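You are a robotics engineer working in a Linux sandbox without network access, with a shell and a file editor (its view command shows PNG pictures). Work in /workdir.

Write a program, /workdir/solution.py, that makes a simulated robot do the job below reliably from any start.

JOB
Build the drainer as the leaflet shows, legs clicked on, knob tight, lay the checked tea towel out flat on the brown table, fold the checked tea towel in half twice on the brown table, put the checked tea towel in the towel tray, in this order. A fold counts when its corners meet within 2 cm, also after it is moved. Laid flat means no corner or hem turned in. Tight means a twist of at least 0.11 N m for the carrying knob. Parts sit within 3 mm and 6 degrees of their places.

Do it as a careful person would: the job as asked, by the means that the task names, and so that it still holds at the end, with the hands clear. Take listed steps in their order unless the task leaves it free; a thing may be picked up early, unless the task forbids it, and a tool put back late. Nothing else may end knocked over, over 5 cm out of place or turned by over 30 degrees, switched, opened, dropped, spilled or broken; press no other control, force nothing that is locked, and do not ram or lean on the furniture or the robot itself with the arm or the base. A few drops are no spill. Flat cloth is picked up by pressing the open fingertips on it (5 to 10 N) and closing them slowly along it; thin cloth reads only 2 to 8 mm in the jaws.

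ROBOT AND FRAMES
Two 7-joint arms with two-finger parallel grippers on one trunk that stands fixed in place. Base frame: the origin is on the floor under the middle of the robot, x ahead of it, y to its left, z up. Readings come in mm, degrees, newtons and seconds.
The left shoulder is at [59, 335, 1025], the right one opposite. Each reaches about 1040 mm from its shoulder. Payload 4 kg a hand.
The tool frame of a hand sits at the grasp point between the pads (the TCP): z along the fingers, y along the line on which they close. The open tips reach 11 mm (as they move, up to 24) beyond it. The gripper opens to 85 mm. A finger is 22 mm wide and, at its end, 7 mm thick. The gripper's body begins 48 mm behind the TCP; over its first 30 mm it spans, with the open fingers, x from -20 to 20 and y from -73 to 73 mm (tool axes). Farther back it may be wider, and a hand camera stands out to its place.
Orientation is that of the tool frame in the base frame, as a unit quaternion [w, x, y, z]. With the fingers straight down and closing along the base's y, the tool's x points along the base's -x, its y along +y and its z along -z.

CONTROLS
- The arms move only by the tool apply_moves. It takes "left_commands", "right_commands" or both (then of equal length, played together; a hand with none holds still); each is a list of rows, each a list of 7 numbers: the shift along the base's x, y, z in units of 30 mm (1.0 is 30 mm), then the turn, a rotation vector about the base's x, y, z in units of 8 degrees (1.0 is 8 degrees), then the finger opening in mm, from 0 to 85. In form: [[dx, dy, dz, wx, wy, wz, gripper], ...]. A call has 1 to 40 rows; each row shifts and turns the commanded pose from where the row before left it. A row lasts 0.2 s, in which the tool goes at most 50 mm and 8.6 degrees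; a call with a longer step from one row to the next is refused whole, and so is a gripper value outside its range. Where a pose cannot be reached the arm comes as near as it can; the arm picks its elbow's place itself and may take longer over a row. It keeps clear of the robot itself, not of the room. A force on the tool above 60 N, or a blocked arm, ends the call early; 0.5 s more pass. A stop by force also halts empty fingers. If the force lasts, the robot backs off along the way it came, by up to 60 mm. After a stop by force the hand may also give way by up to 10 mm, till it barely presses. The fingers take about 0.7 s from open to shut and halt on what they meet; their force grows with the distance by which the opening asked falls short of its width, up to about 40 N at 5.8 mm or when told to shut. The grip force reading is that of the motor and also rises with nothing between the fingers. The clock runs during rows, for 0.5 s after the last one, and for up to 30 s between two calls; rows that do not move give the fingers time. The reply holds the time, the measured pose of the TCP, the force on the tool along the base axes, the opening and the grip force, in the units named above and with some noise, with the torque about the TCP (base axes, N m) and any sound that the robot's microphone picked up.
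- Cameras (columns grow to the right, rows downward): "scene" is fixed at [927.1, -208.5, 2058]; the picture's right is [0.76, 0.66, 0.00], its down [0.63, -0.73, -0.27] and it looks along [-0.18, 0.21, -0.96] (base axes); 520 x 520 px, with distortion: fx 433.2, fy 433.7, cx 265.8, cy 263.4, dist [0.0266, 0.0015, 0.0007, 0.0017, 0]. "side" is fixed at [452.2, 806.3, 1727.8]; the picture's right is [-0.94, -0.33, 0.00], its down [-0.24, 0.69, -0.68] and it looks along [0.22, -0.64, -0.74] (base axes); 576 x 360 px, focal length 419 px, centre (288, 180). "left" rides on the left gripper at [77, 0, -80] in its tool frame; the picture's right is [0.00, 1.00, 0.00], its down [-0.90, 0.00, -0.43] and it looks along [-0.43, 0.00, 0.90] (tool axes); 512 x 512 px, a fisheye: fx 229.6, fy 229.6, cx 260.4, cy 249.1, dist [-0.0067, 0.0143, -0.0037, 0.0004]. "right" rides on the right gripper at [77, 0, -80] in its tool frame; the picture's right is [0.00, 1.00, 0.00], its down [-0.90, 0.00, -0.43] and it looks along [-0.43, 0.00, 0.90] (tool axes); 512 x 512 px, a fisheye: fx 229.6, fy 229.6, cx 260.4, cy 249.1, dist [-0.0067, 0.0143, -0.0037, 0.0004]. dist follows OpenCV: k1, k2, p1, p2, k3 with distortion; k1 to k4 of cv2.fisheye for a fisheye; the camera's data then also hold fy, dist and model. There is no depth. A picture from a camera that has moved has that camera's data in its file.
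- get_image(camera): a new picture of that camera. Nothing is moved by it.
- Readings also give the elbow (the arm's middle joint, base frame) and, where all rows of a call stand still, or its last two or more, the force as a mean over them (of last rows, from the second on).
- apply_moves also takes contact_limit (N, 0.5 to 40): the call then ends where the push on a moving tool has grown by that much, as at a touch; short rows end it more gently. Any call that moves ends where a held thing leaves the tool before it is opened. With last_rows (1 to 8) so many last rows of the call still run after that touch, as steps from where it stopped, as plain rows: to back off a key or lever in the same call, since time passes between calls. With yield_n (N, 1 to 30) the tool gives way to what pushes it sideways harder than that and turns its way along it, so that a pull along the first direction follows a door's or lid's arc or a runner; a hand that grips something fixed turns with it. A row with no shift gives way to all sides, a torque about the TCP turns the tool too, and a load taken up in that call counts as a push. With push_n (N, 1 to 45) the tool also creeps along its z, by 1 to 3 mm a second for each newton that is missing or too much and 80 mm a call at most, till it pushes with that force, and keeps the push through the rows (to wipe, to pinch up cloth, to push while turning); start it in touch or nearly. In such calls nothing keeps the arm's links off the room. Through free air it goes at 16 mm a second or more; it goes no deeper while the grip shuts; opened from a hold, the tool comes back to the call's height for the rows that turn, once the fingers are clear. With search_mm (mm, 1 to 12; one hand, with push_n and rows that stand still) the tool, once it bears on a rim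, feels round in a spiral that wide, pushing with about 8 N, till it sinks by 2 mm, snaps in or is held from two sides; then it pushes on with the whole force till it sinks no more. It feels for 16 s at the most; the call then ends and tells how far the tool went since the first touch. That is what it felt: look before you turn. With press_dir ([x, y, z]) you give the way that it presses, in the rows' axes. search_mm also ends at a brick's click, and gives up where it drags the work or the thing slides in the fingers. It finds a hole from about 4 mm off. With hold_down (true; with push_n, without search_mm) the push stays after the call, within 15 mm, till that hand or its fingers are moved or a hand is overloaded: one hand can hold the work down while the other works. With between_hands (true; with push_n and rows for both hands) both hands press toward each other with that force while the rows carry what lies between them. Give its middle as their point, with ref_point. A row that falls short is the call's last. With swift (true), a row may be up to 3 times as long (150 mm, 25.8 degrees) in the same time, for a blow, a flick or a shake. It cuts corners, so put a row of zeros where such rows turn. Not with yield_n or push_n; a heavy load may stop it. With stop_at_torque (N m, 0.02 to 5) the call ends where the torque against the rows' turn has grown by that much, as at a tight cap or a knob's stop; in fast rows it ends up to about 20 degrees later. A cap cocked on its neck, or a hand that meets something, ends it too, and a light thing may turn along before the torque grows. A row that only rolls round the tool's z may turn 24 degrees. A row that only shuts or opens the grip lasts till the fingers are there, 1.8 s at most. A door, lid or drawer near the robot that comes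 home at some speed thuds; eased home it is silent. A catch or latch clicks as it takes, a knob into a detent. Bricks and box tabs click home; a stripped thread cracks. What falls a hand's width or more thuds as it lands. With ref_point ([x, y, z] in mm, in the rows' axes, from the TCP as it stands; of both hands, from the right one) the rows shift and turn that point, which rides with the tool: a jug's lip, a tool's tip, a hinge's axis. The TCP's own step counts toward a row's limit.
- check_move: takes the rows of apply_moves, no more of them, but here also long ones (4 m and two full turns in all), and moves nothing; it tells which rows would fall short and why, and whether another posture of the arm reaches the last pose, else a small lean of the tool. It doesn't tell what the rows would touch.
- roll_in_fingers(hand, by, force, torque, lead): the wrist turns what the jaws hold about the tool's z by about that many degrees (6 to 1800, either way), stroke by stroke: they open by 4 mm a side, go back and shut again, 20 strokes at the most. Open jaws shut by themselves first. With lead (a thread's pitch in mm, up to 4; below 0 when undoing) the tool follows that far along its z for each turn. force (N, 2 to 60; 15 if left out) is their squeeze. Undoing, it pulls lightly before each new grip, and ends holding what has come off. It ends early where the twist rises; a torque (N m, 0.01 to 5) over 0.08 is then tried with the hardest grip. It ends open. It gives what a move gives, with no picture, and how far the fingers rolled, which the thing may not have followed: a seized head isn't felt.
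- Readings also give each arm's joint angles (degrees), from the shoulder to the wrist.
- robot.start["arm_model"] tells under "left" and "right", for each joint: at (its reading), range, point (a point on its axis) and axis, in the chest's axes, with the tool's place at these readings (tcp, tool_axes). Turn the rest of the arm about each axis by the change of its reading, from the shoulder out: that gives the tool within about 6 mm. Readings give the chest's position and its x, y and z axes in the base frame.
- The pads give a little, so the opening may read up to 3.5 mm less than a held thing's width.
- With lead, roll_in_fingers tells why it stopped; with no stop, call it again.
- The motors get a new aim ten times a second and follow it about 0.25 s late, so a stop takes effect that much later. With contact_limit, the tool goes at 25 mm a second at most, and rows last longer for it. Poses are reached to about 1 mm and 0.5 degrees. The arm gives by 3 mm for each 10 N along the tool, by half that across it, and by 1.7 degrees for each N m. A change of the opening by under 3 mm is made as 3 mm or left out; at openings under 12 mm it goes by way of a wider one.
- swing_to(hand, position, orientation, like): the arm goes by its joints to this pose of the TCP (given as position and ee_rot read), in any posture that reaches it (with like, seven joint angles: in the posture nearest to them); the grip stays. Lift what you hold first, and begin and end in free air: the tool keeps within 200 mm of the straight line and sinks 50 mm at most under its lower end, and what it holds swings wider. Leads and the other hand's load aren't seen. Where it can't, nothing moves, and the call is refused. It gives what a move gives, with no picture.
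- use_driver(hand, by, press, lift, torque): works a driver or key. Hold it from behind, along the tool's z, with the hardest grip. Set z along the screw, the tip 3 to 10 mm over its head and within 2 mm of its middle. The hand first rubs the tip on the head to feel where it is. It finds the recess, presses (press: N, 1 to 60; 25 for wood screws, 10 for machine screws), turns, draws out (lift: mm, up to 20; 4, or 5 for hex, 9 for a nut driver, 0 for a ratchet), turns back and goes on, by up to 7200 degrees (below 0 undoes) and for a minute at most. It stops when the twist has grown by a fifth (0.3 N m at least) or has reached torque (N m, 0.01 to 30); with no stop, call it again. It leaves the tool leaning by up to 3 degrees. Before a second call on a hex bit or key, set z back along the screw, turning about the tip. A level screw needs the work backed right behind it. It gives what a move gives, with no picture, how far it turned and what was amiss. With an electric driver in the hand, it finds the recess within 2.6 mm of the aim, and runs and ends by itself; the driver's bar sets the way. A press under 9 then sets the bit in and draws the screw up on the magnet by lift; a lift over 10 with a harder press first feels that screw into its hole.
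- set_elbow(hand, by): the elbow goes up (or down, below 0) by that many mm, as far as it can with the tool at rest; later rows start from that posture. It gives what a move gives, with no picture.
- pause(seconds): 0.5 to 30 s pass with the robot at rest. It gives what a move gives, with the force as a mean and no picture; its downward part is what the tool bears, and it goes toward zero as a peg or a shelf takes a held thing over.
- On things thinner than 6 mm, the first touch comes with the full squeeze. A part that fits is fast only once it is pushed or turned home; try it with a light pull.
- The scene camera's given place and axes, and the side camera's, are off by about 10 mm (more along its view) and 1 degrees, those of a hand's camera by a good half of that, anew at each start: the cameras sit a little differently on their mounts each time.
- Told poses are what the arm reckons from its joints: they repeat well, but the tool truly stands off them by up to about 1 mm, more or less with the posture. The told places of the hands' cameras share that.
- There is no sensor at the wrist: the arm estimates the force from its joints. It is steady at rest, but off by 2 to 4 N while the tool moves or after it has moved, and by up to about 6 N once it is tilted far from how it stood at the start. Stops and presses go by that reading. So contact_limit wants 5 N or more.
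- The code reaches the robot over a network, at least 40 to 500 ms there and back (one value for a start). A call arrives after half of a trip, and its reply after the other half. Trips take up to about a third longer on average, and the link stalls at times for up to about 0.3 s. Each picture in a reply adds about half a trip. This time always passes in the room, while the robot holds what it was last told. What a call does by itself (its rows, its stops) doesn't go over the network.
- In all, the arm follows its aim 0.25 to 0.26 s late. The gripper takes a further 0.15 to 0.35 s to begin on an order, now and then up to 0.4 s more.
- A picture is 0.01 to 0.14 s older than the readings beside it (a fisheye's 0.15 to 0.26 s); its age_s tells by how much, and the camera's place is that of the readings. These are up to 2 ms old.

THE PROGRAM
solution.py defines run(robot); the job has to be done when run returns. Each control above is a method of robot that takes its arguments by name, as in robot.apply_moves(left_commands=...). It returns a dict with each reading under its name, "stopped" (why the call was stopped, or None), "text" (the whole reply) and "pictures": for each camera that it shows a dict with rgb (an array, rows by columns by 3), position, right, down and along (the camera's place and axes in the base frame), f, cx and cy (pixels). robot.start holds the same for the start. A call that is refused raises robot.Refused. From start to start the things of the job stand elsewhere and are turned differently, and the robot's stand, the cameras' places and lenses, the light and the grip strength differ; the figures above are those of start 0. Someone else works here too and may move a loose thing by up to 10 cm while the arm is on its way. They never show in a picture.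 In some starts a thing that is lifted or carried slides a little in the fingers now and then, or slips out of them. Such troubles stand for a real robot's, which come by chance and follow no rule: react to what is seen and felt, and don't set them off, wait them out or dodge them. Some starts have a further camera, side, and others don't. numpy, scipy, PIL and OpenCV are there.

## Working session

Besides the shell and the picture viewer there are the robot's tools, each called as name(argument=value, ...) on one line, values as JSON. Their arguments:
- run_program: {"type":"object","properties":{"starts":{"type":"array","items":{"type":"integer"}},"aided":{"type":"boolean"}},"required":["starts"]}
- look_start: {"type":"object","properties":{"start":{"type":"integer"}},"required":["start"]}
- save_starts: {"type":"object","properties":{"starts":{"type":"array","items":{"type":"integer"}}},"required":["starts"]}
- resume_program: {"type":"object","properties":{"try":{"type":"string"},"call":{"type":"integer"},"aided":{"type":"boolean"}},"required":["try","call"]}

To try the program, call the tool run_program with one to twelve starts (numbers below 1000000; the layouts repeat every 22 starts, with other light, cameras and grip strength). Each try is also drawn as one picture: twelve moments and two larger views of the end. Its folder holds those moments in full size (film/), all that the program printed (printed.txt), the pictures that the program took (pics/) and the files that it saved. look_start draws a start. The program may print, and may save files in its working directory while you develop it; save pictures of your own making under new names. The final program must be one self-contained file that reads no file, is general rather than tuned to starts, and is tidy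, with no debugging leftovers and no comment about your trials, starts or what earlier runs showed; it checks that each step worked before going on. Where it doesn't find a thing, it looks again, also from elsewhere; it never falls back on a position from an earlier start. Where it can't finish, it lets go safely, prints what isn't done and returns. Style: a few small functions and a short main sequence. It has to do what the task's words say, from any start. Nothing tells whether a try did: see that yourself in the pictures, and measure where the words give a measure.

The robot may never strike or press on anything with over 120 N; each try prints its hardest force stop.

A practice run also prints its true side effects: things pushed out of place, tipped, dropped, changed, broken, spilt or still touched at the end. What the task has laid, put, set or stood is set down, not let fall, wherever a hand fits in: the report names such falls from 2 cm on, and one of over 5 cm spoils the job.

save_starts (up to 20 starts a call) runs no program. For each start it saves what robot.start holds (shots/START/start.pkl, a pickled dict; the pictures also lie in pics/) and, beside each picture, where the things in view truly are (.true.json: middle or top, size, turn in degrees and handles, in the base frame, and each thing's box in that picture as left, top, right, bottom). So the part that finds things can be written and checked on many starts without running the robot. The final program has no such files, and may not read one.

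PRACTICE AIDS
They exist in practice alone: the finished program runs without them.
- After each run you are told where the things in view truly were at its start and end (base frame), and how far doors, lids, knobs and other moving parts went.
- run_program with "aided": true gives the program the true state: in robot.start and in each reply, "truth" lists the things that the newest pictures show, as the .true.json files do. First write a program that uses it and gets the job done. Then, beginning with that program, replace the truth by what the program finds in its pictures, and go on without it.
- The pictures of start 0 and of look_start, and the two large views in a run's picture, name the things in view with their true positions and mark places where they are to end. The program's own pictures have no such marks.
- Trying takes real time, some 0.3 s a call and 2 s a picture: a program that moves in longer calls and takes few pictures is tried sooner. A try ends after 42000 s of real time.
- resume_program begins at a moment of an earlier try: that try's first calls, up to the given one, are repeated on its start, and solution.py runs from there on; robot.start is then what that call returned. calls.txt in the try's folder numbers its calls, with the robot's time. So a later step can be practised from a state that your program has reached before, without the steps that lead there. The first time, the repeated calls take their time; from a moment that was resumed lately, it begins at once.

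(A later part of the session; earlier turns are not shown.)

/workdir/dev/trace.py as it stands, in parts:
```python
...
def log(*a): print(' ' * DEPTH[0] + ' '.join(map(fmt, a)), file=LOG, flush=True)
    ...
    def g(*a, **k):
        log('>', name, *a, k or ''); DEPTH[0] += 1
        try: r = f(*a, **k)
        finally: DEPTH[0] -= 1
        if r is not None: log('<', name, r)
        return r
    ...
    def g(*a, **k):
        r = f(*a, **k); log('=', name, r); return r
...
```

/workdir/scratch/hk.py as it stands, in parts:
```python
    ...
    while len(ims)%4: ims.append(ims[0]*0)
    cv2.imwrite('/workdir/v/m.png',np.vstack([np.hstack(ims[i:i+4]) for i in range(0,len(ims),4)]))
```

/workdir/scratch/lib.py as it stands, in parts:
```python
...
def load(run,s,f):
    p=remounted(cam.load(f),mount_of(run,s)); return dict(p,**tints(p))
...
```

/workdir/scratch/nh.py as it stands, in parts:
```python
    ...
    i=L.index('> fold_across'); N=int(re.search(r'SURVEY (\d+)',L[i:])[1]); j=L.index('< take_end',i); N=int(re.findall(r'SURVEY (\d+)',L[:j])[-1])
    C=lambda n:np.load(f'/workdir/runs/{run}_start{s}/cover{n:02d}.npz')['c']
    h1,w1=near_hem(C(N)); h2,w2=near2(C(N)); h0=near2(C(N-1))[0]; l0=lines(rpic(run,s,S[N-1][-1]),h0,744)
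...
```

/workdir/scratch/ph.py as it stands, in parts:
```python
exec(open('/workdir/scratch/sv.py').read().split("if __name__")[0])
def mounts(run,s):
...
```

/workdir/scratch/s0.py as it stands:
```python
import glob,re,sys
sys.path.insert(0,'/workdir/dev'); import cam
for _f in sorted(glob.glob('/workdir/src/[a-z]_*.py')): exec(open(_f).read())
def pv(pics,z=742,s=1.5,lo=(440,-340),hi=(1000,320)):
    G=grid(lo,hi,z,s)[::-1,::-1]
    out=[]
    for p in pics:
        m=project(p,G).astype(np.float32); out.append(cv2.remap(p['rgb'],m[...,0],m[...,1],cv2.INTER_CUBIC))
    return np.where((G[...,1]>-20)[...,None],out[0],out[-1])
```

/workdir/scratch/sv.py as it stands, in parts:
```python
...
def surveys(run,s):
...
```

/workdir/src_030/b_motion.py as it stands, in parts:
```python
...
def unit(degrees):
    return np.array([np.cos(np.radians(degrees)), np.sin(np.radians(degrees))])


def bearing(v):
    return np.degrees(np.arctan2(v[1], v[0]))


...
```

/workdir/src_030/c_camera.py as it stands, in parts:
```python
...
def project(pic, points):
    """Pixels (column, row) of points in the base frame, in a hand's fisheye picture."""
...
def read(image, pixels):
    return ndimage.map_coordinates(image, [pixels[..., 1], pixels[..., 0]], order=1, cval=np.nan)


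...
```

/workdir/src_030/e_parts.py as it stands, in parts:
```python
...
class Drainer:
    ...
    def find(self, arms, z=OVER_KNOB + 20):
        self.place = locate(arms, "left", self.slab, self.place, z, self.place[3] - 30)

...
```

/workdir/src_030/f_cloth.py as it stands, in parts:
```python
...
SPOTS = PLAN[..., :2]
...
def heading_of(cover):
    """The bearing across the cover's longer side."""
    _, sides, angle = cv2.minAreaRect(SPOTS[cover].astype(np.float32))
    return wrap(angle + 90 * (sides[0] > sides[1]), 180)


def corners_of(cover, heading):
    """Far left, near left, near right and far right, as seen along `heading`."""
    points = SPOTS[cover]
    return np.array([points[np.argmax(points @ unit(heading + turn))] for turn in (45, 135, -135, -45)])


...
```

```bash
cd /workdir && for s in 226 223; do echo == $s; grep -h "SURVEY\|TRUE survey" runs/030_start$s/log.txt | sed -E 's/^ +//; s/ pic [0-9]+//; s/ymax.*//' | paste - - | cut -c1-330; done; cat scratch/sv.py scratch/tr.py
```

```text
== 226
SURVEY 1 head -5.47 ((884,88),(784,144),(762,-140),(842,-182)) sides (273,114,284,90) area 0.182 blunt 0.36 	TRUE survey ((788,-34,741),(814,-189,741),(760,1,767),(788,146,741)) top 797 open 0.17 gaps (157,51,199,180,336,149)
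SURVEY 2 head 2.54 ((808,280),(494,222),(498,-228),(814,-230)) sides (510,319,450,316) area 0.861 blunt 0.34 	TRUE survey ((810,282,741),(815,-233,741),(485,-224,699),(532,227,747)) top 773 open 0.85 gaps (515,602,332,283,540,455)
SURVEY 3 head 2.31 ((880,258),(512,242),(536,-268),(896,-236)) sides (494,368,510,361) area 1.014 blunt 0.34 	TRUE survey ((881,259,741),(882,-234,741),(534,-267,748),(513,245,741)) top 749 open 0.99 gaps (493,630,349,368,604,512)
SURVEY 4 head 0.00 ((776,256),(502,250),(502,-254),(772,-240)) sides (496,274,504,270) area 0.766 blunt 0.42 	TRUE survey ((778,257,741),(760,-238,741),(496,-252,648),(499,242,652)) top 747 open 0.78 gaps (495,589,280,293,553,494)
SURVEY 5 head 1.64 ((892,260),(520,238),(538,-266),(888,-248)) sides (508,372,504,350) area 1.011 blunt 0.38 	TRUE survey ((894,261,741),(887,-236,741),(536,-266,744),(520,243,741)) top 750 open 0.99 gaps (497,637,352,374,603,509)
SURVEY 6 head 0.99 ((774,272),(502,254),(492,-256),(790,-224)) sides (496,272,510,299) area 0.798 blunt 0.39 	TRUE survey ((776,273,741),(776,-226,741),(496,-247,664),(497,244,649)) top 746 open 0.8 gaps (499,595,291,295,554,491)
SURVEY 7 head 1.30 ((888,256),(516,244),(528,-266),(880,-254)) sides (510,372,510,352) area 1.022 blunt 0.38 	TRUE survey ((890,257,741),(879,-240,741),(526,-267,743),(516,247,741)) top 746 open 0.99 gaps (497,638,354,374,607,514)
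SURVEY 8 head 2.83 ((746,278),(486,248),(492,-256),(776,-232)) sides (510,261,504,285) area 0.768 blunt 0.39 	TRUE survey ((748,280,741),(774,-218,741),(495,-247,664),(476,235,641)) top 750 open 0.78 gaps (498,589,290,293,551,482)
SURVEY 9 head 1.43 ((884,256),(518,238),(524,-266),(894,-240)) sides (496,366,504,370) area 1.018 blunt 0.41 	TRUE survey ((886,257,741),(879,-241,741),(522,-266,743),(524,239,757)) top 757 open 0.99 gaps (498,637,357,362,597,505)
SURVEY 10 head 2.70 ((758,274),(486,248),(494,-252),(782,-224)) sides (498,273,500,289) area 0.756 blunt 0.39 	TRUE survey ((760,276,741),(767,-223,741),(492,-250,659),(486,246,636)) top 749 open 0.76 gaps (499,596,288,294,556,496)
SURVEY 11 head 0.00 ((888,234),(516,242),(510,-262),(880,-256)) sides (490,372,504,370) area 1.009 blunt 0.38 	TRUE survey ((889,234,741),(871,-258,741),(511,-266,744),(520,243,752)) top 753 open 0.97 gaps (492,626,360,369,611,509)
SURVEY 12 head 0.00 ((778,252),(496,258),(502,-246),(774,-238)) sides (490,282,504,272) area 0.774 blunt 0.38 	TRUE survey ((778,255,741),(762,-237,741),(496,-242,647),(485,250,659)) top 750 open 0.78 gaps (492,579,282,304,566,492)
SURVEY 13 head 1.27 ((884,258),(512,242),(524,-266),(898,-240)) sides (498,372,508,374) area 1.026 blunt 0.40 	TRUE survey ((884,259,741),(883,-243,741),(523,-267,744),(517,243,753)) top 753 open 1.0 gaps (502,637,360,367,608,510)
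== 223
SURVEY 1 head -6.93 ((890,86),(784,144),(758,-136),(844,-182)) sides (271,120,281,97) area 0.183 blunt 0.34 	TRUE survey ((788,-34,741),(814,-189,741),(760,1,767),(782,147,746)) top 797 open 0.17 gaps (157,51,199,181,337,149)
SURVEY 2 head 2.58 ((772,288),(508,220),(496,-230),(814,-208)) sides (497,272,450,318) area 0.812 blunt 0.39 	TRUE survey ((772,289,741),(799,-209,741),(482,-225,696),(527,237,741)) top 780 open 0.8 gaps (498,591,320,250,522,466)
SURVEY 3 head 1.06 ((884,246),(514,228),(534,-280),(890,-268)) sides (514,370,508,356) area 1.020 blunt 0.36 	TRUE survey ((885,244,741),(886,-265,741),(532,-279,747),(513,230,741)) top 754 open 0.99 gaps (509,631,354,372,619,509)
SURVEY 4 head -12.88 ((968,12),(796,124),(734,-180),(920,-166)) sides (184,205,310,186) area 0.257 blunt 0.37 	TRUE survey ((921,-168,741),(767,-25,749),(735,-190,741),(904,88,741)) top 779 open 0.27 gaps (210,187,168,256,177,325)
SURVEY 5 head 7.18 ((868,140),(502,248),(618,-162),(938,-120)) sides (269,381,426,322) area 0.609 blunt 0.42 	TRUE survey ((938,-124,741),(643,133,745),(499,253,756),(616,-163,744)) top 771 open 0.6 gaps (391,578,187,324,297,432)
SURVEY 6 head 0.00 ((834,246),(484,142),(486,-160),(846,-214)) sides (460,365,302,364) area 0.776 blunt 0.37 	TRUE survey ((848,-215,741),(830,241,751),(588,44,747),(494,-171,741)) top 772 open 0.75 gaps (456,367,312,356,531,234)
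SURVEY 7 head -4.25 ((900,236),(544,268),(512,-242),(880,-268)) sides (504,357,511,368) area 1.013 blunt 0.36 	TRUE survey ((882,-269,741),(892,237,749),(541,268,741),(512,-245,741)) top 753 open 0.98 gaps (506,636,352,370,613,513)
SURVEY 8 head 3.18 ((724,246),(492,252),(506,-250),(776,-232)) sides (480,232,502,270) area 0.716 blunt 0.45 	TRUE survey ((776,-235,741),(706,246,741),(494,242,615),(501,-249,651)) top 757 open 0.73 gaps (486,568,246,289,543,492)
SURVEY 9 head -0.83 ((902,224),(530,270),(524,-240),(892,-244)) sides (468,374,510,368) area 1.013 blunt 0.39 	TRUE survey ((895,-245,741),(868,240,741),(527,270,741),(524,-243,741)) top 753 open 0.98 gaps (485,632,342,371,592,513)
SURVEY 10 head 1.49 ((766,232),(492,242),(498,-260),(790,-250)) sides (482,274,502,292) area 0.773 blunt 0.40 	TRUE survey ((790,-253,741),(746,243,741),(486,241,645),(493,-255,664)) top 753 open 0.78 gaps (497,587,277,306,563,496)
SURVEY 11 head -1.64 ((880,238),(520,276),(512,-238),(878,-248)) sides (486,362,514,366) area 1.020 blunt 0.47 	TRUE survey ((880,-250,741),(845,225,741),(518,275,745),(511,-239,742)) top 750 open 0.99 gaps (476,637,330,369,571,514)
SURVEY 12 head 2.08 ((748,232),(494,224),(496,-246),(788,-236)) sides (469,254,470,292) area 0.714 blunt 0.38 	TRUE survey ((787,-238,741),(712,213,741),(495,237,641),(493,-244,664)) top 759 open 0.73 gaps (457,566,240,303,512,481)
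SURVEY 13 head -1.74 ((902,190),(522,258),(514,-234),(882,-250)) sides (440,386,492,368) area 0.945 blunt 0.35 	TRUE survey ((885,-251,741),(853,155,742),(522,250,742),(513,-237,741)) top 760 open 0.92 gaps (407,618,344,372,518,487)
SURVEY 14 head 0.00 ((766,222),(502,236),(500,-248),(786,-246)) sides (468,264,484,286) area 0.742 blunt 0.41 	TRUE survey ((789,-247,741),(729,210,741),(509,234,653),(496,-241,664)) top 762 open 0.76 gaps (460,563,238,303,513,475)
exec(open('/workdir/scratch/s0.py').read())
import sys
def surveys(run,s):
    fs=sorted((x for x in glob.glob(f'/workdir/runs/{run}_start{s}/pics/*.png') if '/000_' not in x),key=lambda x:int(x.split('/')[-1].split('_')[0]))
    L=open(f'/workdir/runs/{run}_start{s}/log.txt').read()
    cams=dict((int(a),b) for a,b in re.findall(r'pic (\d+) (left|right|scene)',L))
    out={}
    for n,p in re.findall(r'SURVEY (\d+) pic (\d+)',L):
        p=int(p); idx=[p-1,p] if cams[p]=='right' and cams.get(p-1)=='left' and cams.get(p-2)!='zz' else [p]
        ps=[cam.load(fs[i-1]) for i in idx]
        if len(ps)==2 and np.linalg.norm(ps[0]['position']-ps[1]['position'])>330: ps=ps[1:]
        out[int(n)]=ps
    return out
def sheet(items,cols=4,s=1.6,lo=(450,-330),hi=(960,310),name='m'):
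    ims=[]
    for tag,ps in items:
        im=pv(ps,s=s,lo=lo,hi=hi).copy(); cv2.putText(im,tag,(4,14),0,.5,(255,255,0),1); ims.append(im)
    while len(ims)%cols: ims.append(ims[0]*0)
    cv2.imwrite(f'/workdir/v/{name}.png',np.vstack([np.hstack(ims[i:i+cols]) for i in range(0,len(ims),cols)])[...,::-1])
if __name__=='__main__':
    items=[]
    for a in sys.argv[2:]:
        s,*ns=a.split(':'); S=surveys(sys.argv[1],s)
        items+=[(f'{s}:{n}',S[n]) for n in (map(int,ns[0].split(',')) if ns else S)]
    sheet(items)
import re,sys
T=open(f'/workdir/runs/{sys.argv[1]}_start{sys.argv[2]}/log.txt').read(); a,b=int(sys.argv[3]),int(sys.argv[4]); n=0
for l in T[T.find('> lay_of_the'):].split('\n'):
    l=l.strip()
    if m:=re.match(r'SURVEY (\d+)',l): n=int(m[1])
    if not a<=n<=b or n==b and not l.startswith(('SURV','TRUE surv')): continue
    if l.startswith('SURVEY'): print(re.sub(r'pic \d+ | ymax.*','',l))
    elif l.startswith('TRUE'): print('  ',re.sub(r' top.*gaps','',l[5:]))
    elif m:=re.match(r'#(\d+) (\d+)s ([lr]) (\S+) w (\S+) F (\S+) .*(push_n\S*|contact_limit:5)',l): print('    ',m[1],m[3],re.sub(r'\.\d','',m[4]),m[5],re.sub(r'\.\d','',m[6]),m[7][:9])
    elif l.startswith('TIGHTEN'): print('    ',l)
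```

```bash
cd /workdir && cat > scratch/ear.py <<'E'
exec(open('/workdir/scratch/sv.py').read().split("if __name__")[0])
run,s=sys.argv[1:3]; ns=list(map(int,sys.argv[3].split(','))); k=int(sys.argv[4])
S=surveys(run,s); ims=[]
for n in ns:
    c=np.load(f'/workdir/runs/{run}_start{s}/cover{n:02d}.npz')['c']; K=corners_of(c,heading_of(c))[k]
    p=S[n][-1 if k>1 else 0]
    u=project(p,np.r_[K,742]).round().astype(int)
    im=cv2.resize(np.pad(p['rgb'],((30,30),(30,30),(0,0)))[u[1]:u[1]+60,u[0]:u[0]+60],(300,300),interpolation=cv2.INTER_CUBIC).copy()
    cv2.putText(im,f'{s}:{n}',(4,14),0,.5,(255,255,0),1); ims.append(im)
while len(ims)%4: ims.append(ims[0]*0)
cv2.imwrite('/workdir/v/m.png',np.vstack([np.hstack(ims[i:i+4]) for i in range(0,len(ims),4)])[...,::-1])
E
python3 scratch/ear.py 030 226 2,3,4,5,6,7,8,9,10,11,12,13 3
```

```text
(no output)
```

View /workdir/v/m.png

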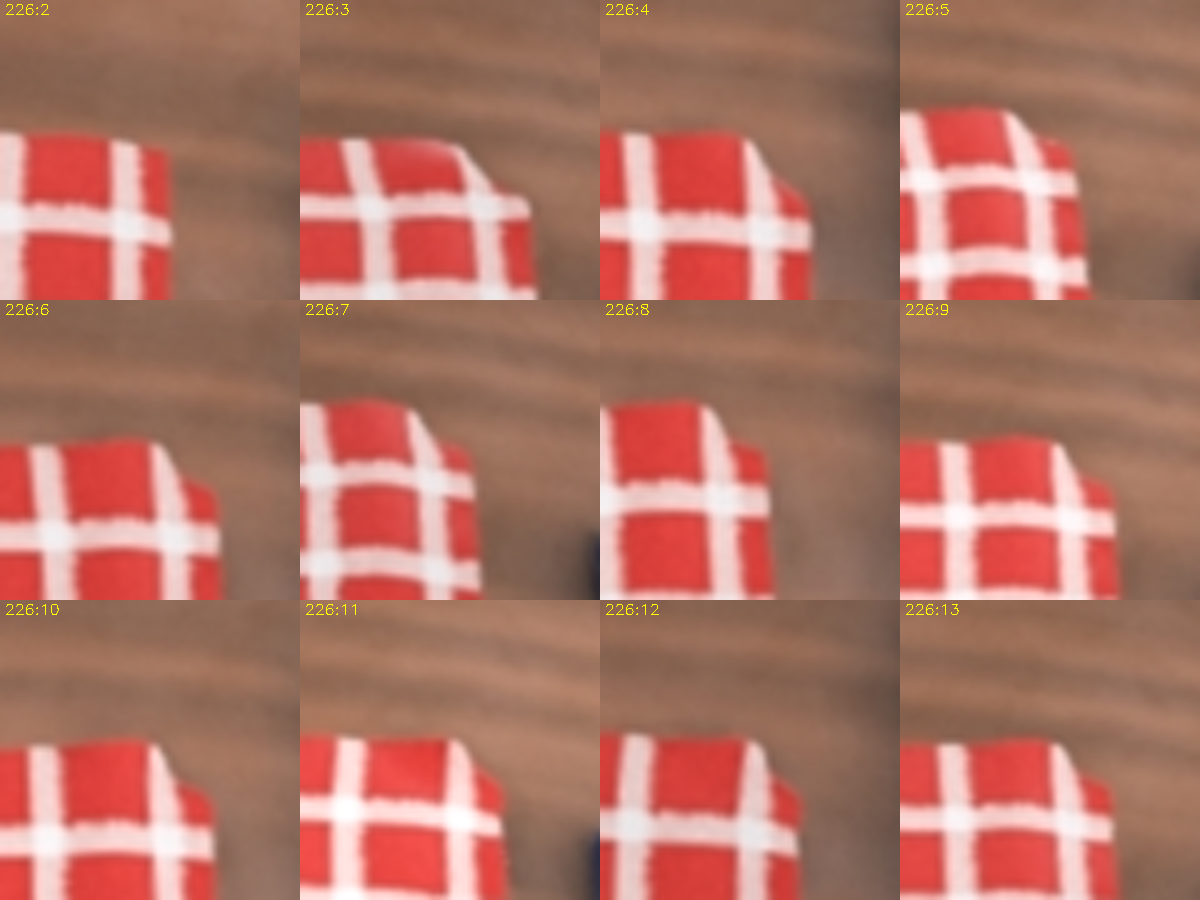

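```bash
cd /workdir && python3 scratch/tr.py 030 226 2 5; echo; python3 scratch/tr.py 030 223 2 4
```

```text
SURVEY 2 head 2.54 ((808,280),(494,222),(498,-228),(814,-230)) sides (510,319,450,316) area 0.861 blunt 0.34
   survey ((810,282,741),(815,-233,741),(485,-224,699),(532,227,747)) (515,602,332,283,540,455)
     93 l [797,241,767] 5.0/6 [-2,-5,8] push_n:8,
     93 r [801,-195,767] 5.6/7 [0,5,8] push_n:8,
     TIGHTEN {left:(2.30,45.10),right:(5.90,8.70)} {left:(2.00,45.10),right:(0.00,36.10)}
   gather ((810,265,741),(828,-212,741),(476,-229,712),(511,159,742)) (477,597,353,317,487,390)
     102 r [796,-189,766] 7.3/13 [-0,2,8] push_n:8,
   gather ((810,260,742),(825,-199,741),(478,-231,712),(511,159,742)) (459,593,349,315,476,392)
   carry_between ((650,162,1132),(663,-161,1132),(610,-216,847),(564,193,833)) (323,475,295,312,473,411)
     109 l [628,213,1172] 2.0/45 [1,-1,-2] contact_l
     109 r [628,-214,1172] 2.0/45 [-0,3,-2] contact_l
   carry_between ((461,222,1131),(473,-215,1128),(414,-265,847),(377,224,836)) (437,565,291,306,535,490)
   carry_between ((886,228,741),(885,-211,741),(534,-267,748),(511,246,741)) (439,607,355,375,590,513)
     115 l [864,212,770] 2.0/45 [-1,0,4] push_n:7,
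     115 r [864,-210,769] 2.0/45 [0,-2,4] push_n:7,
     116 l [865,229,766] 43.9/0 [-2,-0,3] push_n:7,
     116 r [864,-229,765] 43.6/0 [2,1,0] push_n:7,
SURVEY 3 head 2.31 ((880,258),(512,242),(536,-268),(896,-236)) sides (494,368,510,361) area 1.014 blunt 0.34
   survey ((881,259,741),(882,-234,741),(534,-267,748),(513,245,741)) (493,630,349,368,604,512)
     127 l [518,212,767] 0.0/36 [-0,-3,8] push_n:8,
     127 r [539,-236,767] 2.0/45 [0,1,9] push_n:8,
   gather ((876,252,741),(880,-238,741),(523,-252,744),(508,225,741)) (490,615,357,368,593,477)
     135 l [524,203,766] 6.3/11 [0,-6,7] push_n:8,
   gather ((876,252,741),(879,-238,741),(523,-251,744),(506,206,755)) (490,614,356,373,580,457)
   carry_between ((745,209,837),(755,-176,828),(745,-164,1130),(738,152,1138)) (385,474,302,306,451,316)
     142 l [741,221,1169] 2.3/45 [-3,-1,0] contact_l
     142 r [742,-221,1169] 2.0/45 [0,3,-1] contact_l
   carry_between ((910,259,855),(880,-230,855),(891,-233,1149),(884,221,1152)) (489,573,294,300,540,454)
   carry_between ((781,258,741),(768,-240,741),(410,-232,741),(410,221,751)) (498,614,358,372,583,453)
SURVEY 4 head 0.00 ((776,256),(502,250),(502,-254),(772,-240)) sides (496,274,504,270) area 0.766 blunt 0.42
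   survey ((778,257,741),(760,-238,741),(496,-252,648),(499,242,652)) (495,589,280,293,553,494)
     158 l [764,218,768] 5.3/6 [0,-6,8] push_n:8,
     158 r [745,-219,767] 5.6/7 [-1,4,8] push_n:8,
     TIGHTEN {left:(5.30,5.80),right:(5.60,5.90)} {left:(0.00,36.20),right:(0.00,36.40)}
   gather ((775,256,741),(763,-233,741),(492,-254,648),(497,245,649)) (489,590,287,293,554,499)
     167 l [761,216,768] 2.3/45 [0,-0,7] push_n:8,
     167 r [742,-215,767] 5.0/5 [1,0,7] push_n:8,
   gather ((776,229,747),(762,-239,741),(499,-257,654),(499,249,661)) (468,567,277,290,560,506)
   carry_between ((653,156,1133),(659,-162,1128),(620,-196,841),(633,193,803)) (318,458,291,332,482,391)
     174 l [628,206,1173] 2.3/45 [1,0,-2] contact_l
     174 r [628,-205,1172] 2.0/45 [-1,-1,-1] contact_l
     175 l [628,214,1173] 2.3/44 [0,-2,-0] contact_l
     175 r [628,-212,1172] 2.0/45 [-0,1,-1] contact_l
   carry_between ((464,212,1130),(470,-218,1124),(402,-274,846),(420,228,806)) (430,566,291,327,550,503)
   carry_between ((886,225,741),(886,-218,741),(533,-273,744),(519,240,741)) (443,610,357,367,586,513)
     181 l [864,211,769] 2.0/45 [-0,-0,3] push_n:7,
     181 r [864,-210,770] 2.0/44 [-0,-1,5] push_n:7,
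     182 l [863,229,767] 43.9/0 [0,-4,2] push_n:7,
     182 r [863,-228,765] 44.9/1 [0,3,0] push_n:7,
SURVEY 5 head 1.64 ((892,260),(520,238),(538,-266),(888,-248)) sides (508,372,504,350) area 1.011 blunt 0.38
   survey ((894,261,741),(887,-236,741),(536,-266,744),(520,243,741)) (497,637,352,374,603,509)

SURVEY 2 head 2.58 ((772,288),(508,220),(496,-230),(814,-208)) sides (497,272,450,318) area 0.812 blunt 0.39
   survey ((772,289,741),(799,-209,741),(482,-225,696),(527,237,741)) (498,591,320,250,522,466)
     437 l [763,249,766] 6.3/3 [-0,-1,8] push_n:8,
     437 r [800,-175,767] 5.9/4 [-0,4,7] push_n:8,
   gather ((776,267,741),(810,-206,741),(480,-232,703),(527,237,741)) (474,581,333,250,525,472)
     445 r [794,-158,766] 5.2/3 [-2,3,8] push_n:8,
   gather ((777,265,741),(817,-186,741),(482,-233,705),(527,237,741)) (452,579,340,251,512,473)
   carry_between ((650,148,1132),(658,-163,1121),(665,-154,841),(608,197,826)) (311,419,280,312,468,355)
     452 l [627,196,1172] 2.2/24 [0,-0,0] contact_l
     452 r [628,-213,1172] 2.2/24 [-1,3,0] contact_l
     453 l [628,196,1173] 2.2/24 [-1,-1,-0] contact_l
     453 r [628,-215,1173] 2.2/24 [-0,3,-0] contact_l
   carry_between ((463,208,1133),(468,-212,1117),(462,-260,843),(420,212,825)) (420,550,278,311,517,474)
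   carry_between ((886,211,741),(883,-230,741),(529,-282,747),(513,230,741)) (441,608,357,373,590,512)
     459 l [865,195,768] 2.2/24 [-1,1,3] push_n:7,
     459 r [865,-210,767] 2.2/24 [-1,1,4] push_n:7,
     460 l [864,214,765] 44.0/0 [-0,1,3] push_n:7,
     460 r [864,-230,764] 43.7/0 [-1,3,2] push_n:7,
SURVEY 3 head 1.06 ((884,246),(514,228),(534,-280),(890,-268)) sides (514,370,508,356) area 1.020 blunt 0.36
   survey ((885,244,741),(886,-265,741),(532,-279,747),(513,230,741)) (509,631,354,372,619,509)
     471 l [523,197,767] 1.9/21 [-0,-0,8] push_n:8,
     471 r [541,-246,765] 2.2/24 [-1,3,7] push_n:8,
   gather ((873,243,741),(887,-264,741),(530,-259,744),(516,211,747)) (507,607,357,358,602,470)
   carry_between ((843,200,800),(727,-235,853),(747,-175,1136),(752,160,1136)) (453,512,289,350,486,335)
     478 l [743,213,1169] 1.9/20 [-0,-0,0] contact_l
     478 r [742,-229,1170] 2.2/24 [-1,3,-0] contact_l
     TIGHTEN {left:(1.90,19.90),right:(2.20,24.10)} {left:(0.00,19.70),right:(2.20,24.00)}
   carry_between ((858,-222,756),(926,-295,869),(892,-243,1154),(973,-209,741)) (150,400,291,116,161,422)
SURVEY 4 head -12.88 ((968,12),(796,124),(734,-180),(920,-166)) sides (184,205,310,186) area 0.257 blunt 0.37
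   survey ((921,-168,741),(767,-25,749),(735,-190,741),(904,88,741)) (210,187,168,256,177,325)
```

```bash
cd /workdir && cat scratch/lay3.py; python3 scratch/lay3.py | tail -70
```

```text
exec(open('/workdir/scratch/lay.py').read().split("if __name__")[0])
for c in ALL:
    if c['side']==-1 and abs(c['ahead'])<12 and c['area']>.93:
        cb=[e[1] for e in c['ev'] if e[0]=='carry_between']
        if len(cb)<3: continue
        i,j=(corner_of(c['before'],h,1) for h in 'lr'); d=lambda E:int(np.linalg.norm(E[i]-E[j]))
        print(c['f'].split('/')[-2].replace('start','')+':%d'%c['n'],'far hem',d(c['before']),'hang',d(cb[1]),'end',d(cb[2]),'after',d(c['after']),'def',np.int32(deficit(c['before'],i)).tolist(),np.int32(deficit(c['before'],j)).tolist(),'z',c['before'][[i,j],2],c['after'][[i,j],2])
025_203:18 far hem 483 hang 449 end 477 after 477 def [-1, 29, 49] [27, 29, 49] z [744. 744.] [744. 744.]
025_204:15 far hem 446 hang 475 end 468 after 468 def [69, 66, 91] [-1, 66, 20] z [759. 741.] [749. 741.]
025_204:17 far hem 447 hang 451 end 500 after 500 def [11, 65, 55] [-2, 65, 8] z [746. 741.] [745. 741.]
025_204:19 far hem 497 hang 480 end 445 after 445 def [89, 15, 65] [2, 15, 6] z [756. 741.] [749. 741.]
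025_206:5 far hem 451 hang 498 end 513 after 513 def [0, 61, 45] [-3, 61, 44] z [744. 741.] [741. 741.]
025_207:16 far hem 503 hang 493 end 511 after 511 def [43, 9, 24] [36, 9, 41] z [741. 742.] [741. 741.]
025_207:18 far hem 487 hang 482 end 473 after 473 def [2, 25, 8] [71, 25, 67] z [741. 741.] [741. 743.]
027_203:4 far hem 400 hang 464 end 492 after 496 def [34, 112, 109] [4, 112, 15] z [741. 754.] [741. 753.]
027_210:3 far hem 453 hang 468 end 464 after 49 def [17, 59, 58] [0, 59, 0] z [742. 742.] [741. 756.]
028_215:3 far hem 498 hang 505 end 474 after 471 def [6, 14, 21] [1, 14, 16] z [741. 742.] [741. 741.]
028_215:5 far hem 493 hang 497 end 469 after 469 def [7, 19, 25] [3, 19, 17] z [741. 741.] [742. 741.]
030_222:3 far hem 468 hang 482 end 505 after 505 def [-2, 44, -1] [78, 44, 90] z [741. 741.] [741. 741.]
030_223:7 far hem 506 hang 487 end 485 after 486 def [17, 6, 18] [0, 6, -4] z [749. 741.] [741. 741.]
030_223:9 far hem 485 hang 478 end 499 after 497 def [27, 27, 39] [-1, 27, 0] z [741. 741.] [741. 741.]
030_223:11 far hem 476 hang 456 end 458 after 457 def [39, 36, 60] [0, 36, -5] z [741. 741.] [741. 741.]
030_223:13 far hem 407 hang 467 end 459 after 460 def [25, 105, 113] [-2, 105, 13] z [742. 741.] [741. 741.]
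030_224:8 far hem 508 hang 488 end 485 after 484 def [7, 4, 4] [8, 4, 13] z [741. 741.] [741. 741.]
030_224:10 far hem 490 hang 483 end 481 after 481 def [-1, 22, -1] [1, 22, 21] z [741. 741.] [741. 741.]
030_224:12 far hem 454 hang 477 end 470 after 469 def [2, 58, 13] [28, 58, 69] z [741. 741.] [741. 741.]
030_226:3 far hem 493 hang 489 end 498 after 495 def [1, 19, 1] [20, 19, 27] z [741. 741.] [741. 741.]
030_226:5 far hem 497 hang 491 end 499 after 499 def [-4, 15, -5] [17, 15, 28] z [741. 741.] [741. 741.]
030_226:7 far hem 497 hang 487 end 499 after 498 def [-4, 15, -6] [15, 15, 24] z [741. 741.] [741. 741.]
030_226:9 far hem 498 hang 497 end 499 after 499 def [7, 14, -5] [12, 14, 34] z [741. 741.] [741. 741.]
030_226:11 far hem 492 hang 491 end 493 after 492 def [0, 20, 5] [9, 20, 20] z [741. 741.] [741. 741.]
030_227:3 far hem 434 hang 457 end 478 after 477 def [6, 78, 63] [0, 78, 52] z [743. 741.] [763. 741.]
030_227:16 far hem 512 hang 499 end 513 after 513 def [11, 0, 0] [1, 0, 16] z [741. 746.] [747. 745.]
030_228:3 far hem 505 hang 492 end 505 after 505 def [-4, 7, 9] [8, 7, -1] z [741. 741.] [741. 741.]
030_228:5 far hem 509 hang 383 end 405 after 405 def [-3, 3, 1] [-1, 3, -2] z [743. 741.] [741. 742.]
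```

```bash
cd /workdir && python3 - <<'E'
import re,glob
R=[]
for f in sorted(glob.glob('runs/0[23]*/log.txt')):
    for m in re.finditer(r'TIGHTEN (\{.*?\}) (\{.*?\})',open(f).read()):
        a=re.findall(r'(left|right):\(([\d.]+),([\d.]+)\)',m[1]); b=re.findall(r'(left|right):\(([\d.]+),([\d.]+)\)',m[2])
        for x,y in zip(a,b):
            if float(x[2])<20: R.append((float(x[1]),float(x[2]),float(y[1]),float(y[2])))
print(len(R)); print(' '.join('%.1f/%.0f>%.1f/%.0f'%r for r in sorted(R)))
# width/force right after the closing and after the lift
P=[]
for f in sorted(glob.glob('runs/0(29|30)*/log.txt'.replace('(29|30)','[23][90]'))):
    if not re.search('029|030',f): continue
    L=open(f).read().split('\n')
    for i,l in enumerate(L):
        if (m:=re.search(r'#(\d+) \d+s ([lr]) .* w (\S+) F.*push_n:8,press',l)) and 'lay_of_the' in '\n'.join(L[:i]):
            n=int(m[1])+1
            for k in L[i+1:i+4]:
                if m2:=re.search(r'#%d \d+s %s .* w (\S+) F'%(n,m[2]),k): P.append((tuple(map(float,m[3].split('/'))),tuple(map(float,m2[1].split('/')))))
from collections import Counter
def c(x): return 'empty' if x[0]<.8 else 'one' if x[0]<3 and x[1]>15 else 'stall' if x[1]<15 else 'thick'
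print(len(P),Counter((c(a),c(b)) for a,b in P))
print(sorted(a for a,b in P if c(a)=='stall')[::4])
E
```

```text
131
0.8/2>0.0/36 1.9/12>0.0/34 1.9/20>0.0/20 2.0/20>1.6/44 2.2/20>0.0/19 2.3/16>2.0/48 2.4/13>2.0/39 2.4/16>2.4/38 2.5/12>1.9/42 2.7/10>2.4/42 2.7/16>2.3/43 2.8/4>2.5/37 2.8/6>2.5/37 2.8/7>2.4/45 2.8/10>2.0/45 2.9/6>2.1/35 3.1/10>2.4/40 3.1/11>2.4/42 3.1/18>2.7/38 3.2/8>2.4/31 3.2/10>2.4/36 3.2/10>2.4/45 3.2/11>2.4/38 3.3/11>2.2/45 3.5/4>2.7/35 3.5/10>2.4/40 3.6/8>2.4/42 3.6/10>2.4/45 3.7/10>2.8/38 3.9/8>2.4/38 4.0/6>0.0/31 4.4/5>4.4/5 4.4/6>2.3/38 4.4/7>2.4/39 4.5/11>4.5/11 4.5/11>4.5/11 4.5/12>4.5/11 4.8/4>2.0/30 4.8/4>1.5/37 4.8/4>2.4/42 4.8/5>3.2/6 4.8/6>4.8/6 4.8/7>4.8/6 4.8/7>4.8/7 4.8/7>4.8/6 4.8/7>4.8/7 4.8/11>4.8/11 4.9/4>1.9/35 5.1/2>0.0/31 5.1/5>0.0/29 5.1/6>2.1/43 5.1/6>0.0/34 5.1/9>2.1/37 5.2/5>2.4/43 5.2/5>2.0/45 5.2/5>4.3/33 5.2/5>1.2/45 5.2/6>2.0/44 5.3/6>3.3/48 5.3/6>0.0/36 5.3/6>0.7/48 5.3/6>2.0/48 5.4/5>2.4/37 5.4/5>2.4/44 5.5/0>0.0/31 5.5/4>3.9/38 5.5/5>4.0/37 5.5/5>3.7/45 5.5/6>0.0/28 5.6/4>3.2/38 5.6/4>0.0/30 5.6/4>2.4/33 5.6/4>2.0/43 5.6/5>2.0/20 5.6/5>2.4/42 5.6/5>2.4/33 5.6/6>2.0/37 5.6/6>0.0/36 5.6/6>3.6/45 5.6/8>0.0/38 5.7/4>2.1/38 5.7/6>3.2/36 5.9/4>0.0/29 5.9/5>2.4/36 5.9/6>1.9/36 5.9/6>2.2/34 5.9/9>0.0/36 6.0/4>2.0/38 6.0/5>4.0/43 6.0/5>2.0/39 6.0/5>2.0/39 6.0/5>2.3/36 6.0/6>2.0/43 6.0/6>2.0/38 6.0/6>2.0/44 6.0/6>2.4/38 6.0/8>4.4/38 6.1/5>2.9/43 6.1/5>4.1/37 6.2/3>3.9/38 6.3/8>0.0/28 6.4/4>2.3/36 6.4/5>4.4/30 6.4/6>2.4/38 6.4/6>1.6/44 6.4/7>2.0/40 6.5/5>0.0/25 6.5/6>2.0/42 6.5/6>2.3/26 6.5/7>2.3/27 6.5/10>5.2/43 6.8/4>2.4/37 6.8/6>2.0/39 6.8/6>1.9/44 6.8/8>1.6/41 6.9/5>3.9/38 7.0/5>3.5/4 7.0/6>2.3/37 7.1/4>2.4/31 7.1/6>1.9/41 7.2/4>5.2/25 7.2/4>2.4/38 7.2/5>2.3/40 7.2/7>4.0/25 7.6/5>1.9/30 7.6/6>2.4/38 7.7/5>0.0/25 8.0/4>4.1/6 8.5/14>6.8/27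 49.6/0>0.0/28 49.6/0>0.0/28
395 Counter({('one', 'one'): 162, ('stall', 'one'): 95, ('stall', 'stall'): 67, ('empty', 'empty'): 42, ('thick', 'thick'): 10, ('stall', 'empty'): 9, ('stall', 'thick'): 5, ('thick', 'stall'): 2, ('thick', 'one'): 2, ('one', 'empty'): 1})
[(3.6, 5.0), (4.0, 4.0), (4.3, 7.0), (5.0, 5.0), (5.0, 6.0), (5.1, 4.0), (5.2, 3.0), (5.2, 6.0), (5.3, 6.0), (5.5, 0.0), (5.5, 4.0), (5.5, 5.0), (5.5, 6.0), (5.6, 4.0), (5.6, 6.0), (5.6, 7.0), (5.6, 9.0), (5.9, 2.0), (5.9, 3.0), (5.9, 4.0), (5.9, 5.0), (5.9, 6.0), (5.9, 13.0), (6.0, 6.0), (6.2, 4.0), (6.3, 3.0), (6.3, 5.0), (6.4, 4.0), (6.4, 6.0), (6.4, 7.0), (6.5, 7.0), (6.5, 8.0), (6.6, 6.0), (6.7, 4.0), (6.7, 8.0), (6.8, 6.0), (6.8, 9.0), (7.0, 5.0), (7.0, 8.0), (7.2, 4.0), (7.3, 8.0), (7.4, 6.0), (7.4, 13.0), (8.2, 6.0)]
```

```bash
cd /workdir && cat > scratch/ear.py <<'E'
exec(open('/workdir/scratch/sv.py').read().split("if __name__")[0])
ims=[]
for a in sys.argv[1:]:
    run,s,ns,k=a.split(':'); k=int(k); S=surveys(run,s)
    for n in map(int,ns.split(',')):
        c=np.load(f'/workdir/runs/{run}_start{s}/cover{n:02d}.npz')['c']; K=corners_of(c,heading_of(c))[k]
        M=SPOTS[c].mean(0); K=K+25*unit(bearing(M-K))
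        im=pv([S[n][-1 if k>1 else 0]],s=0.65,lo=K-65,hi=K+64.9).copy()[:200,:200]
        cv2.putText(im,f'{s}:{n}/{k}',(4,14),0,.5,(255,255,0),1); ims.append(im)
while len(ims)%7: ims.append(ims[0]*0)
cv2.imwrite('/workdir/v/m.png',np.vstack([np.hstack(ims[i:i+7]) for i in range(0,len(ims),7)])[...,::-1])
E
sh cl.sh 029 1004 | cut -c1-110 | head -32; python3 scratch/ear.py 030:223:3,7,8,9,10,11,13:0 029:1004:6,8,12,14,16,19,21:0 029:1004:6,8,12,14,16,19,21:3 030:224:3,7,8,9,10,11,12:0
```

```text
S1 (274,120,283,95) a0.183 b0.35 |open l(786,109) r(776,-22) 
S2 (194,138,168,126) a0.160 b0.38 |hem8/-1 l(723,-63) r(724,-175) str134 
S3 (332,218,280,96) a0.332 b0.44 |hem63/-1 l(517,-112) l(524,-107) r(732,-110) str258 
S4 (437,199,252,313) a0.491 b0.37 |hem-49/-1 r(521,131) l(709,179) str198 
S5 (328,214,278,315) a0.454 b0.38 |hem-7/1 l(791,53) r(748,-193) str242 
S6 (374,278,368,346) a0.661 b0.34 |hem-86/-1 l(850,141) r(548,114) l(842,133) str289 
S7 (442,374,424,320) a0.814 b0.28 |hem-87/-1 l(850,162) r(511,116) str338 
S8 (474,361,380,292) a0.806 b0.46 |hem1/1 l(818,199) r(768,-213) r(764,-205) r(761,-199) pinch-FAIL 
S9 (267,223,238,141) a0.248 b0.49 |hem46/-1 l(612,23) r(778,-57) str323 
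S10 (433,292,276,166) a0.439 b0.42 |hem55/-1 l(511,-176) T(3.1,18)>(2.7,38) r(704,-261) str206 
S11 (382,189,318,217) a0.438 b0.42 |hem-8/1 l(717,177) r(682,-132) l(714,172) T(5.5,4),(2.3,36)>(3.9,37),(2.3,
S12 (394,372,410,366) a0.798 b0.33 |hem-1/-1 l(532,167) r(525,-178) l(538,155) r(531,-169) T(7.0,4),(7.0,6)>(3
S13 (412,366,350,372) a0.763 b0.36 |hem1/1 l(819,164) r(832,-178) str356 
S14 (412,370,406,370) a0.832 b0.32 |hem-91/-1 l(862,163) r(553,155) T(5.1,1),(3.1,37)>(0.0,30),(3.1,38) l(855,
S15 (380,368,372,310) a0.731 b0.37 |hem-87/-1 l(817,177) r(521,137) T(5.5,0),(6.2,3)>(0.0,30),(3.9,37) l(813,1
S16 (386,338,325,315) a0.649 b0.36 |hem-2/1 l(819,114) r(772,-202) str322 
S17 (414,367,406,356) a0.813 b0.32 |hem3/-1 l(521,143) r(527,-204) r(534,-194) r(539,-189) str325 
S18 (412,375,356,372) a0.798 b0.32 |hem-2/1 l(841,155) r(829,-193) r(824,-185) r(819,-179) str330 
S19 (398,366,409,375) a0.811 b0.33 |hem5/-1 l(525,135) r(547,-211) r(553,-200) r(558,-195) str324 
S20 (406,376,352,377) a0.783 b0.34 |hem-2/1 l(840,147) r(822,-193) r(818,-181) str322 
S21 (392,365,411,376) a0.802 b0.32 |hem96/-1 l(579,-225) r(886,-180) str307 
S22 (374,356,336,372) a0.751 b0.39 |hem85/-1 l(526,-172) r(797,-214) r(791,-206) r(787,-200) str259 
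S23 (451,380,273,357) a0.714 b0.36 |hem-6/1 l(836,209) r(799,-174) str372 
S24 (476,366,478,368) a0.966 b0.37 |hem1/-1 l(514,193) r(519,-206) r(525,-198) str386 
S25 (216,226,311,220) a0.326 b0.40 |hem43/-1 l(554,-76) r(742,-138) str214 
S26 (362,221,245,244) a0.405 b0.44 |hem63/-1 l(513,-130) r(666,-203) str177 
S27 (279,260,264,250) a0.404 b0.41 |hem-12/1 l(775,121) r(721,-94) str387 
S28 (447,291,507,346) a0.884 b0.42 |hem-100/-1 l(866,184) r(606,212) r(610,206) str262 
S29 (342,332,335,340) a0.687 b0.39 |hem88/-1 l(532,-166) r(803,-200) l(537,-161) r(799,-195) r(791,-186) str24
S30 (418,375,276,327) a0.697 b0.39 |hem-6/1 l(831,205) r(791,-152) r(785,-142) str342 !!DONE
```

View /workdir/v/m.png

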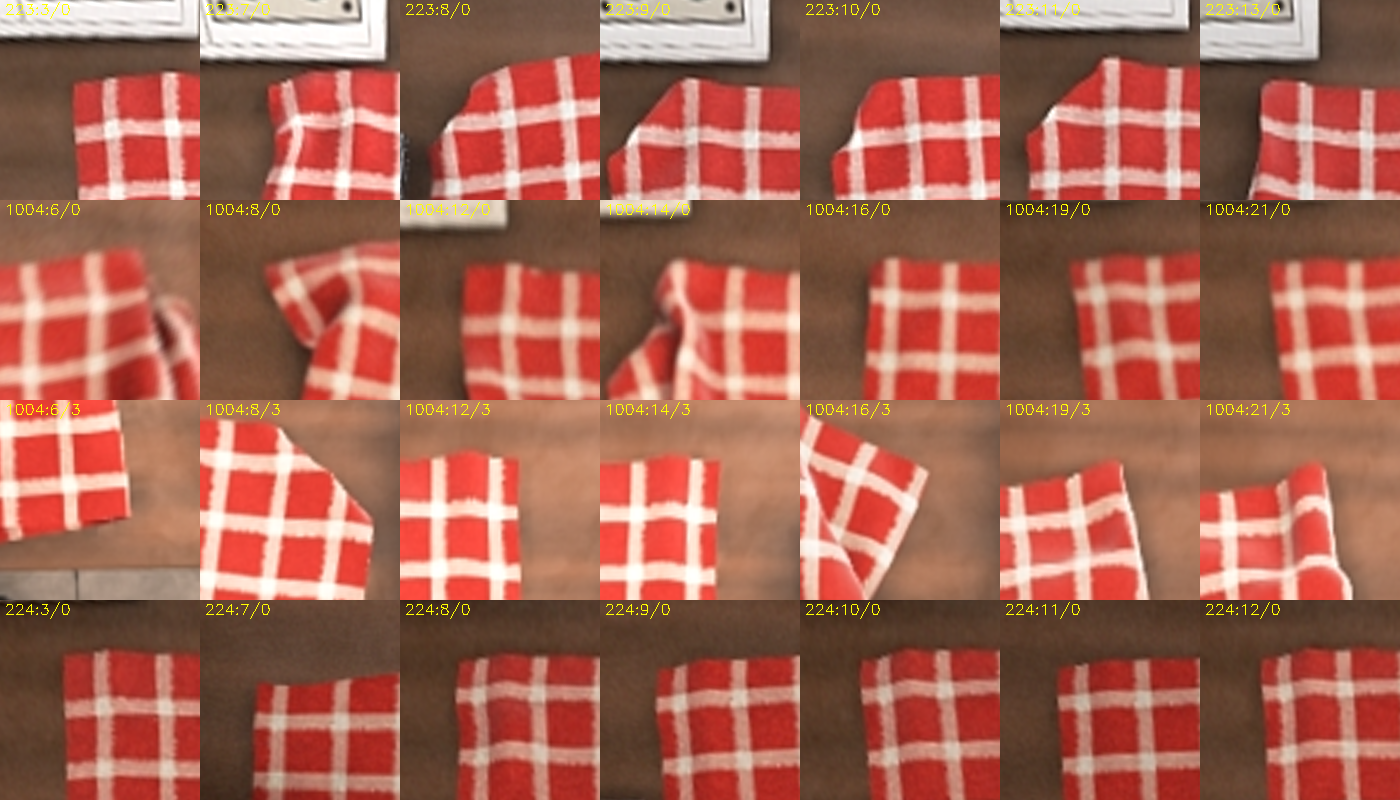

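```bash
cd /workdir && cat > scratch/first.py <<'E'
import re,glob,sys
for f in sorted(glob.glob('/workdir/runs/0*/log.txt')):
    run=f.split('/')[-2]
    if run[:3]<sys.argv[1]: continue
    T=open(f).read(); T=T[T.find('> lay_of_the'):] if '> lay_of_the' in T else ''
    P=re.split(r'SURVEY ',T)[1:4]
    if len(P)<3: continue
    out=[]
    for p in P:
        m=re.match(r'\d+.* sides (\S+) area (\S+) blunt (\S+)',p)
        if p is not P[0]: out.append(f'{m[1]} {m[2][:4]} b{m[3][2:]}')
        if p is P[2]: out.append('FLAT' if 'fold_lengthwise' in p else 'no'); break
        L=p.split('\n'); g=[]
        for i,l in enumerate(L):
            if (m:=re.search(r'#(\d+) \d+s ([lr]) .* w (\S+) F.*push_n:8,press',l)):
                n=int(m[1])+1; w=m[3]
                for k in L[i+1:i+8]:
                    if m2:=re.search(r'#(%d|%d) \d+s %s .* w (\S+) F'%(n,n+1,m[2]),k):
                        if int(m2[1])==n or float(w.split('/')[1])<20 and 'TIGHTEN' in '\n'.join(L[i:i+9]): w=m2[2]; 
                g.append(m[2]+w.split('/')[0])
        out.append('|'+' '.join(g)+' '+''.join(re.findall(r'= stretch (\d+)',p)))
    print(run.replace('_start',':'),*out)
E
python3 scratch/first.py 026
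```

```text
027:203 |r2.8  (262,127,230,112) 0.19 b44 |l2.4 r2.8 193 (278,250,254,304) 0.43 b44 no
027:210 |l1.9 r1.9 416 (508,192,508,216) 0.56 b33 |l10.4 r3.0 l1.9 r2.2 373 (480,359,510,364) 0.99 b34 no
027:211 |l0.0 l2.4 r2.4 390 (510,314,440,310) 0.83 b37 |l2.4 r2.4 421 (510,370,516,366) 1.02 b32 FLAT
028:212 |l2.0 r2.0 424 (508,339,454,328) 0.88 b36 |l0.0 r0.0 l2.0 r2.0 419 (510,370,512,364) 1.01 b30 FLAT
028:214 |l2.1 r2.1 401 (512,333,442,322) 0.85 b33 |l2.3 r2.3 420 (508,368,512,366) 1.02 b32 FLAT
028:215 |l2.1 r2.3 426 (494,320,448,338) 0.84 b34 |l2.1 r2.3 422 (498,362,484,364) 0.93 b32 no
028:218 |l0.0 l2.7 r1.9 394 (510,285,490,316) 0.84 b40 |l0.0 r2.4 l2.4 436 (506,370,514,368) 1.02 b30 FLAT
028:219 |l2.1 r2.1 419 (514,312,502,324) 0.88 b33 |l1.0 r2.4 442 (506,368,512,368) 1.01 b33 FLAT
028:220 |l1.9 r1.9 417 (506,302,460,316) 0.86 b39 |l2.4 r2.4 420 (512,368,514,366) 1.02 b32 FLAT
029:1000 |l2.0 r2.0 415 (512,328,498,326) 0.89 b31 |l2.0 r2.4 421 (512,368,514,362) 1.02 b32 FLAT
029:1001 |l0.0 l2.4 r0.0 r2.4 385 (514,294,466,294) 0.83 b33 |l2.1 r0.0 r2.4 437 (496,366,514,377) 1.00 b29 no
029:1002 |l1.6 r1.9 418 (512,327,462,328) 0.89 b37 |l1.9 r2.4 420 (508,368,514,368) 1.01 b34 FLAT
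029:1003 |l2.1 r2.1 401 (506,318,476,316) 0.86 b35 |l2.3 r2.3 419 (506,366,510,366) 1.01 b33 FLAT
029:1004 |l0.8 r2.3  (194,138,168,126) 0.16 b38 |l2.0 r2.7 134 (332,218,280,96) 0.33 b44 no
029:1007 |l2.0 r2.0 407 (510,307,486,326) 0.86 b34 |l3.6 r2.0 420 (500,368,510,366) 1.01 b32 FLAT
029:1008 |l2.1 r2.3 422 (512,332,508,346) 0.93 b33 |l2.1 r2.3 424 (512,368,510,366) 1.01 b32 FLAT
029:1009 |l2.4 r2.0 419 (506,313,478,320) 0.87 b35 |l2.4 r2.4 420 (510,366,512,366) 1.01 b31 FLAT
029:1010 |l0.0 l2.4 r3.2 257 (329,281,296,237) 0.46 b39 |l2.4 r0.0 r1.1 506 (176,213,172,213) 0.18 b32 no
029:1011 |l2.0 r2.4 399 (510,322,452,314) 0.88 b45 |l0.0 r2.4 l2.0 437 (503,380,510,366) 1.02 b33 FLAT
030:1004 |l0.0 l2.3 r2.0 402 (512,311,434,324) 0.83 b38 |l0.0 r2.3 l1.6 421 (510,372,508,364) 1.01 b30 FLAT
030:1005 |l2.0 r2.0 408 (508,326,462,330) 0.85 b37 |l2.3 r2.3 420 (508,368,510,368) 1.01 b31 FLAT
030:1010 |l1.9 r1.9 418 (508,332,454,326) 0.86 b43 |l1.6 r2.4 436 (504,370,508,364) 1.01 b33 FLAT
030:222 |l2.8 r2.0 417 (510,320,454,310) 0.85 b44 |l2.0 r1.2 r1.6 425 (515,372,506,310) 1.00 b37 no
030:223 |l0.0 l2.2 r1.9 400 (497,272,450,318) 0.81 b39 |l2.2 r0.0 r2.2 404 (514,370,508,356) 1.02 b36 no
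030:224 |l1.7 r2.3 437 (508,326,490,328) 0.87 b36 |l2.0 r0.7 r1.7 423 (508,370,506,368) 1.01 b32 no
030:225 |l1.6 r1.9 419 (510,332,472,320) 0.87 b39 |l2.4 r1.6 422 (504,370,512,366) 1.01 b33 FLAT
030:226 |l2.6 r2.0 401 (510,319,450,316) 0.86 b34 |l2.3 r0.0 r2.0 421 (494,368,510,361) 1.01 b34 no
030:227 |l0.0 l3.7 r1.9 389 (444,338,406,322) 0.74 b39 |l1.9 r2.2 421 (462,366,478,364) 0.94 b35 no
030:228 |l2.0 r2.0 426 (514,346,484,340) 0.92 b35 |l0.0 r2.4 l2.4 437 (496,376,512,362) 1.01 b32 no
```

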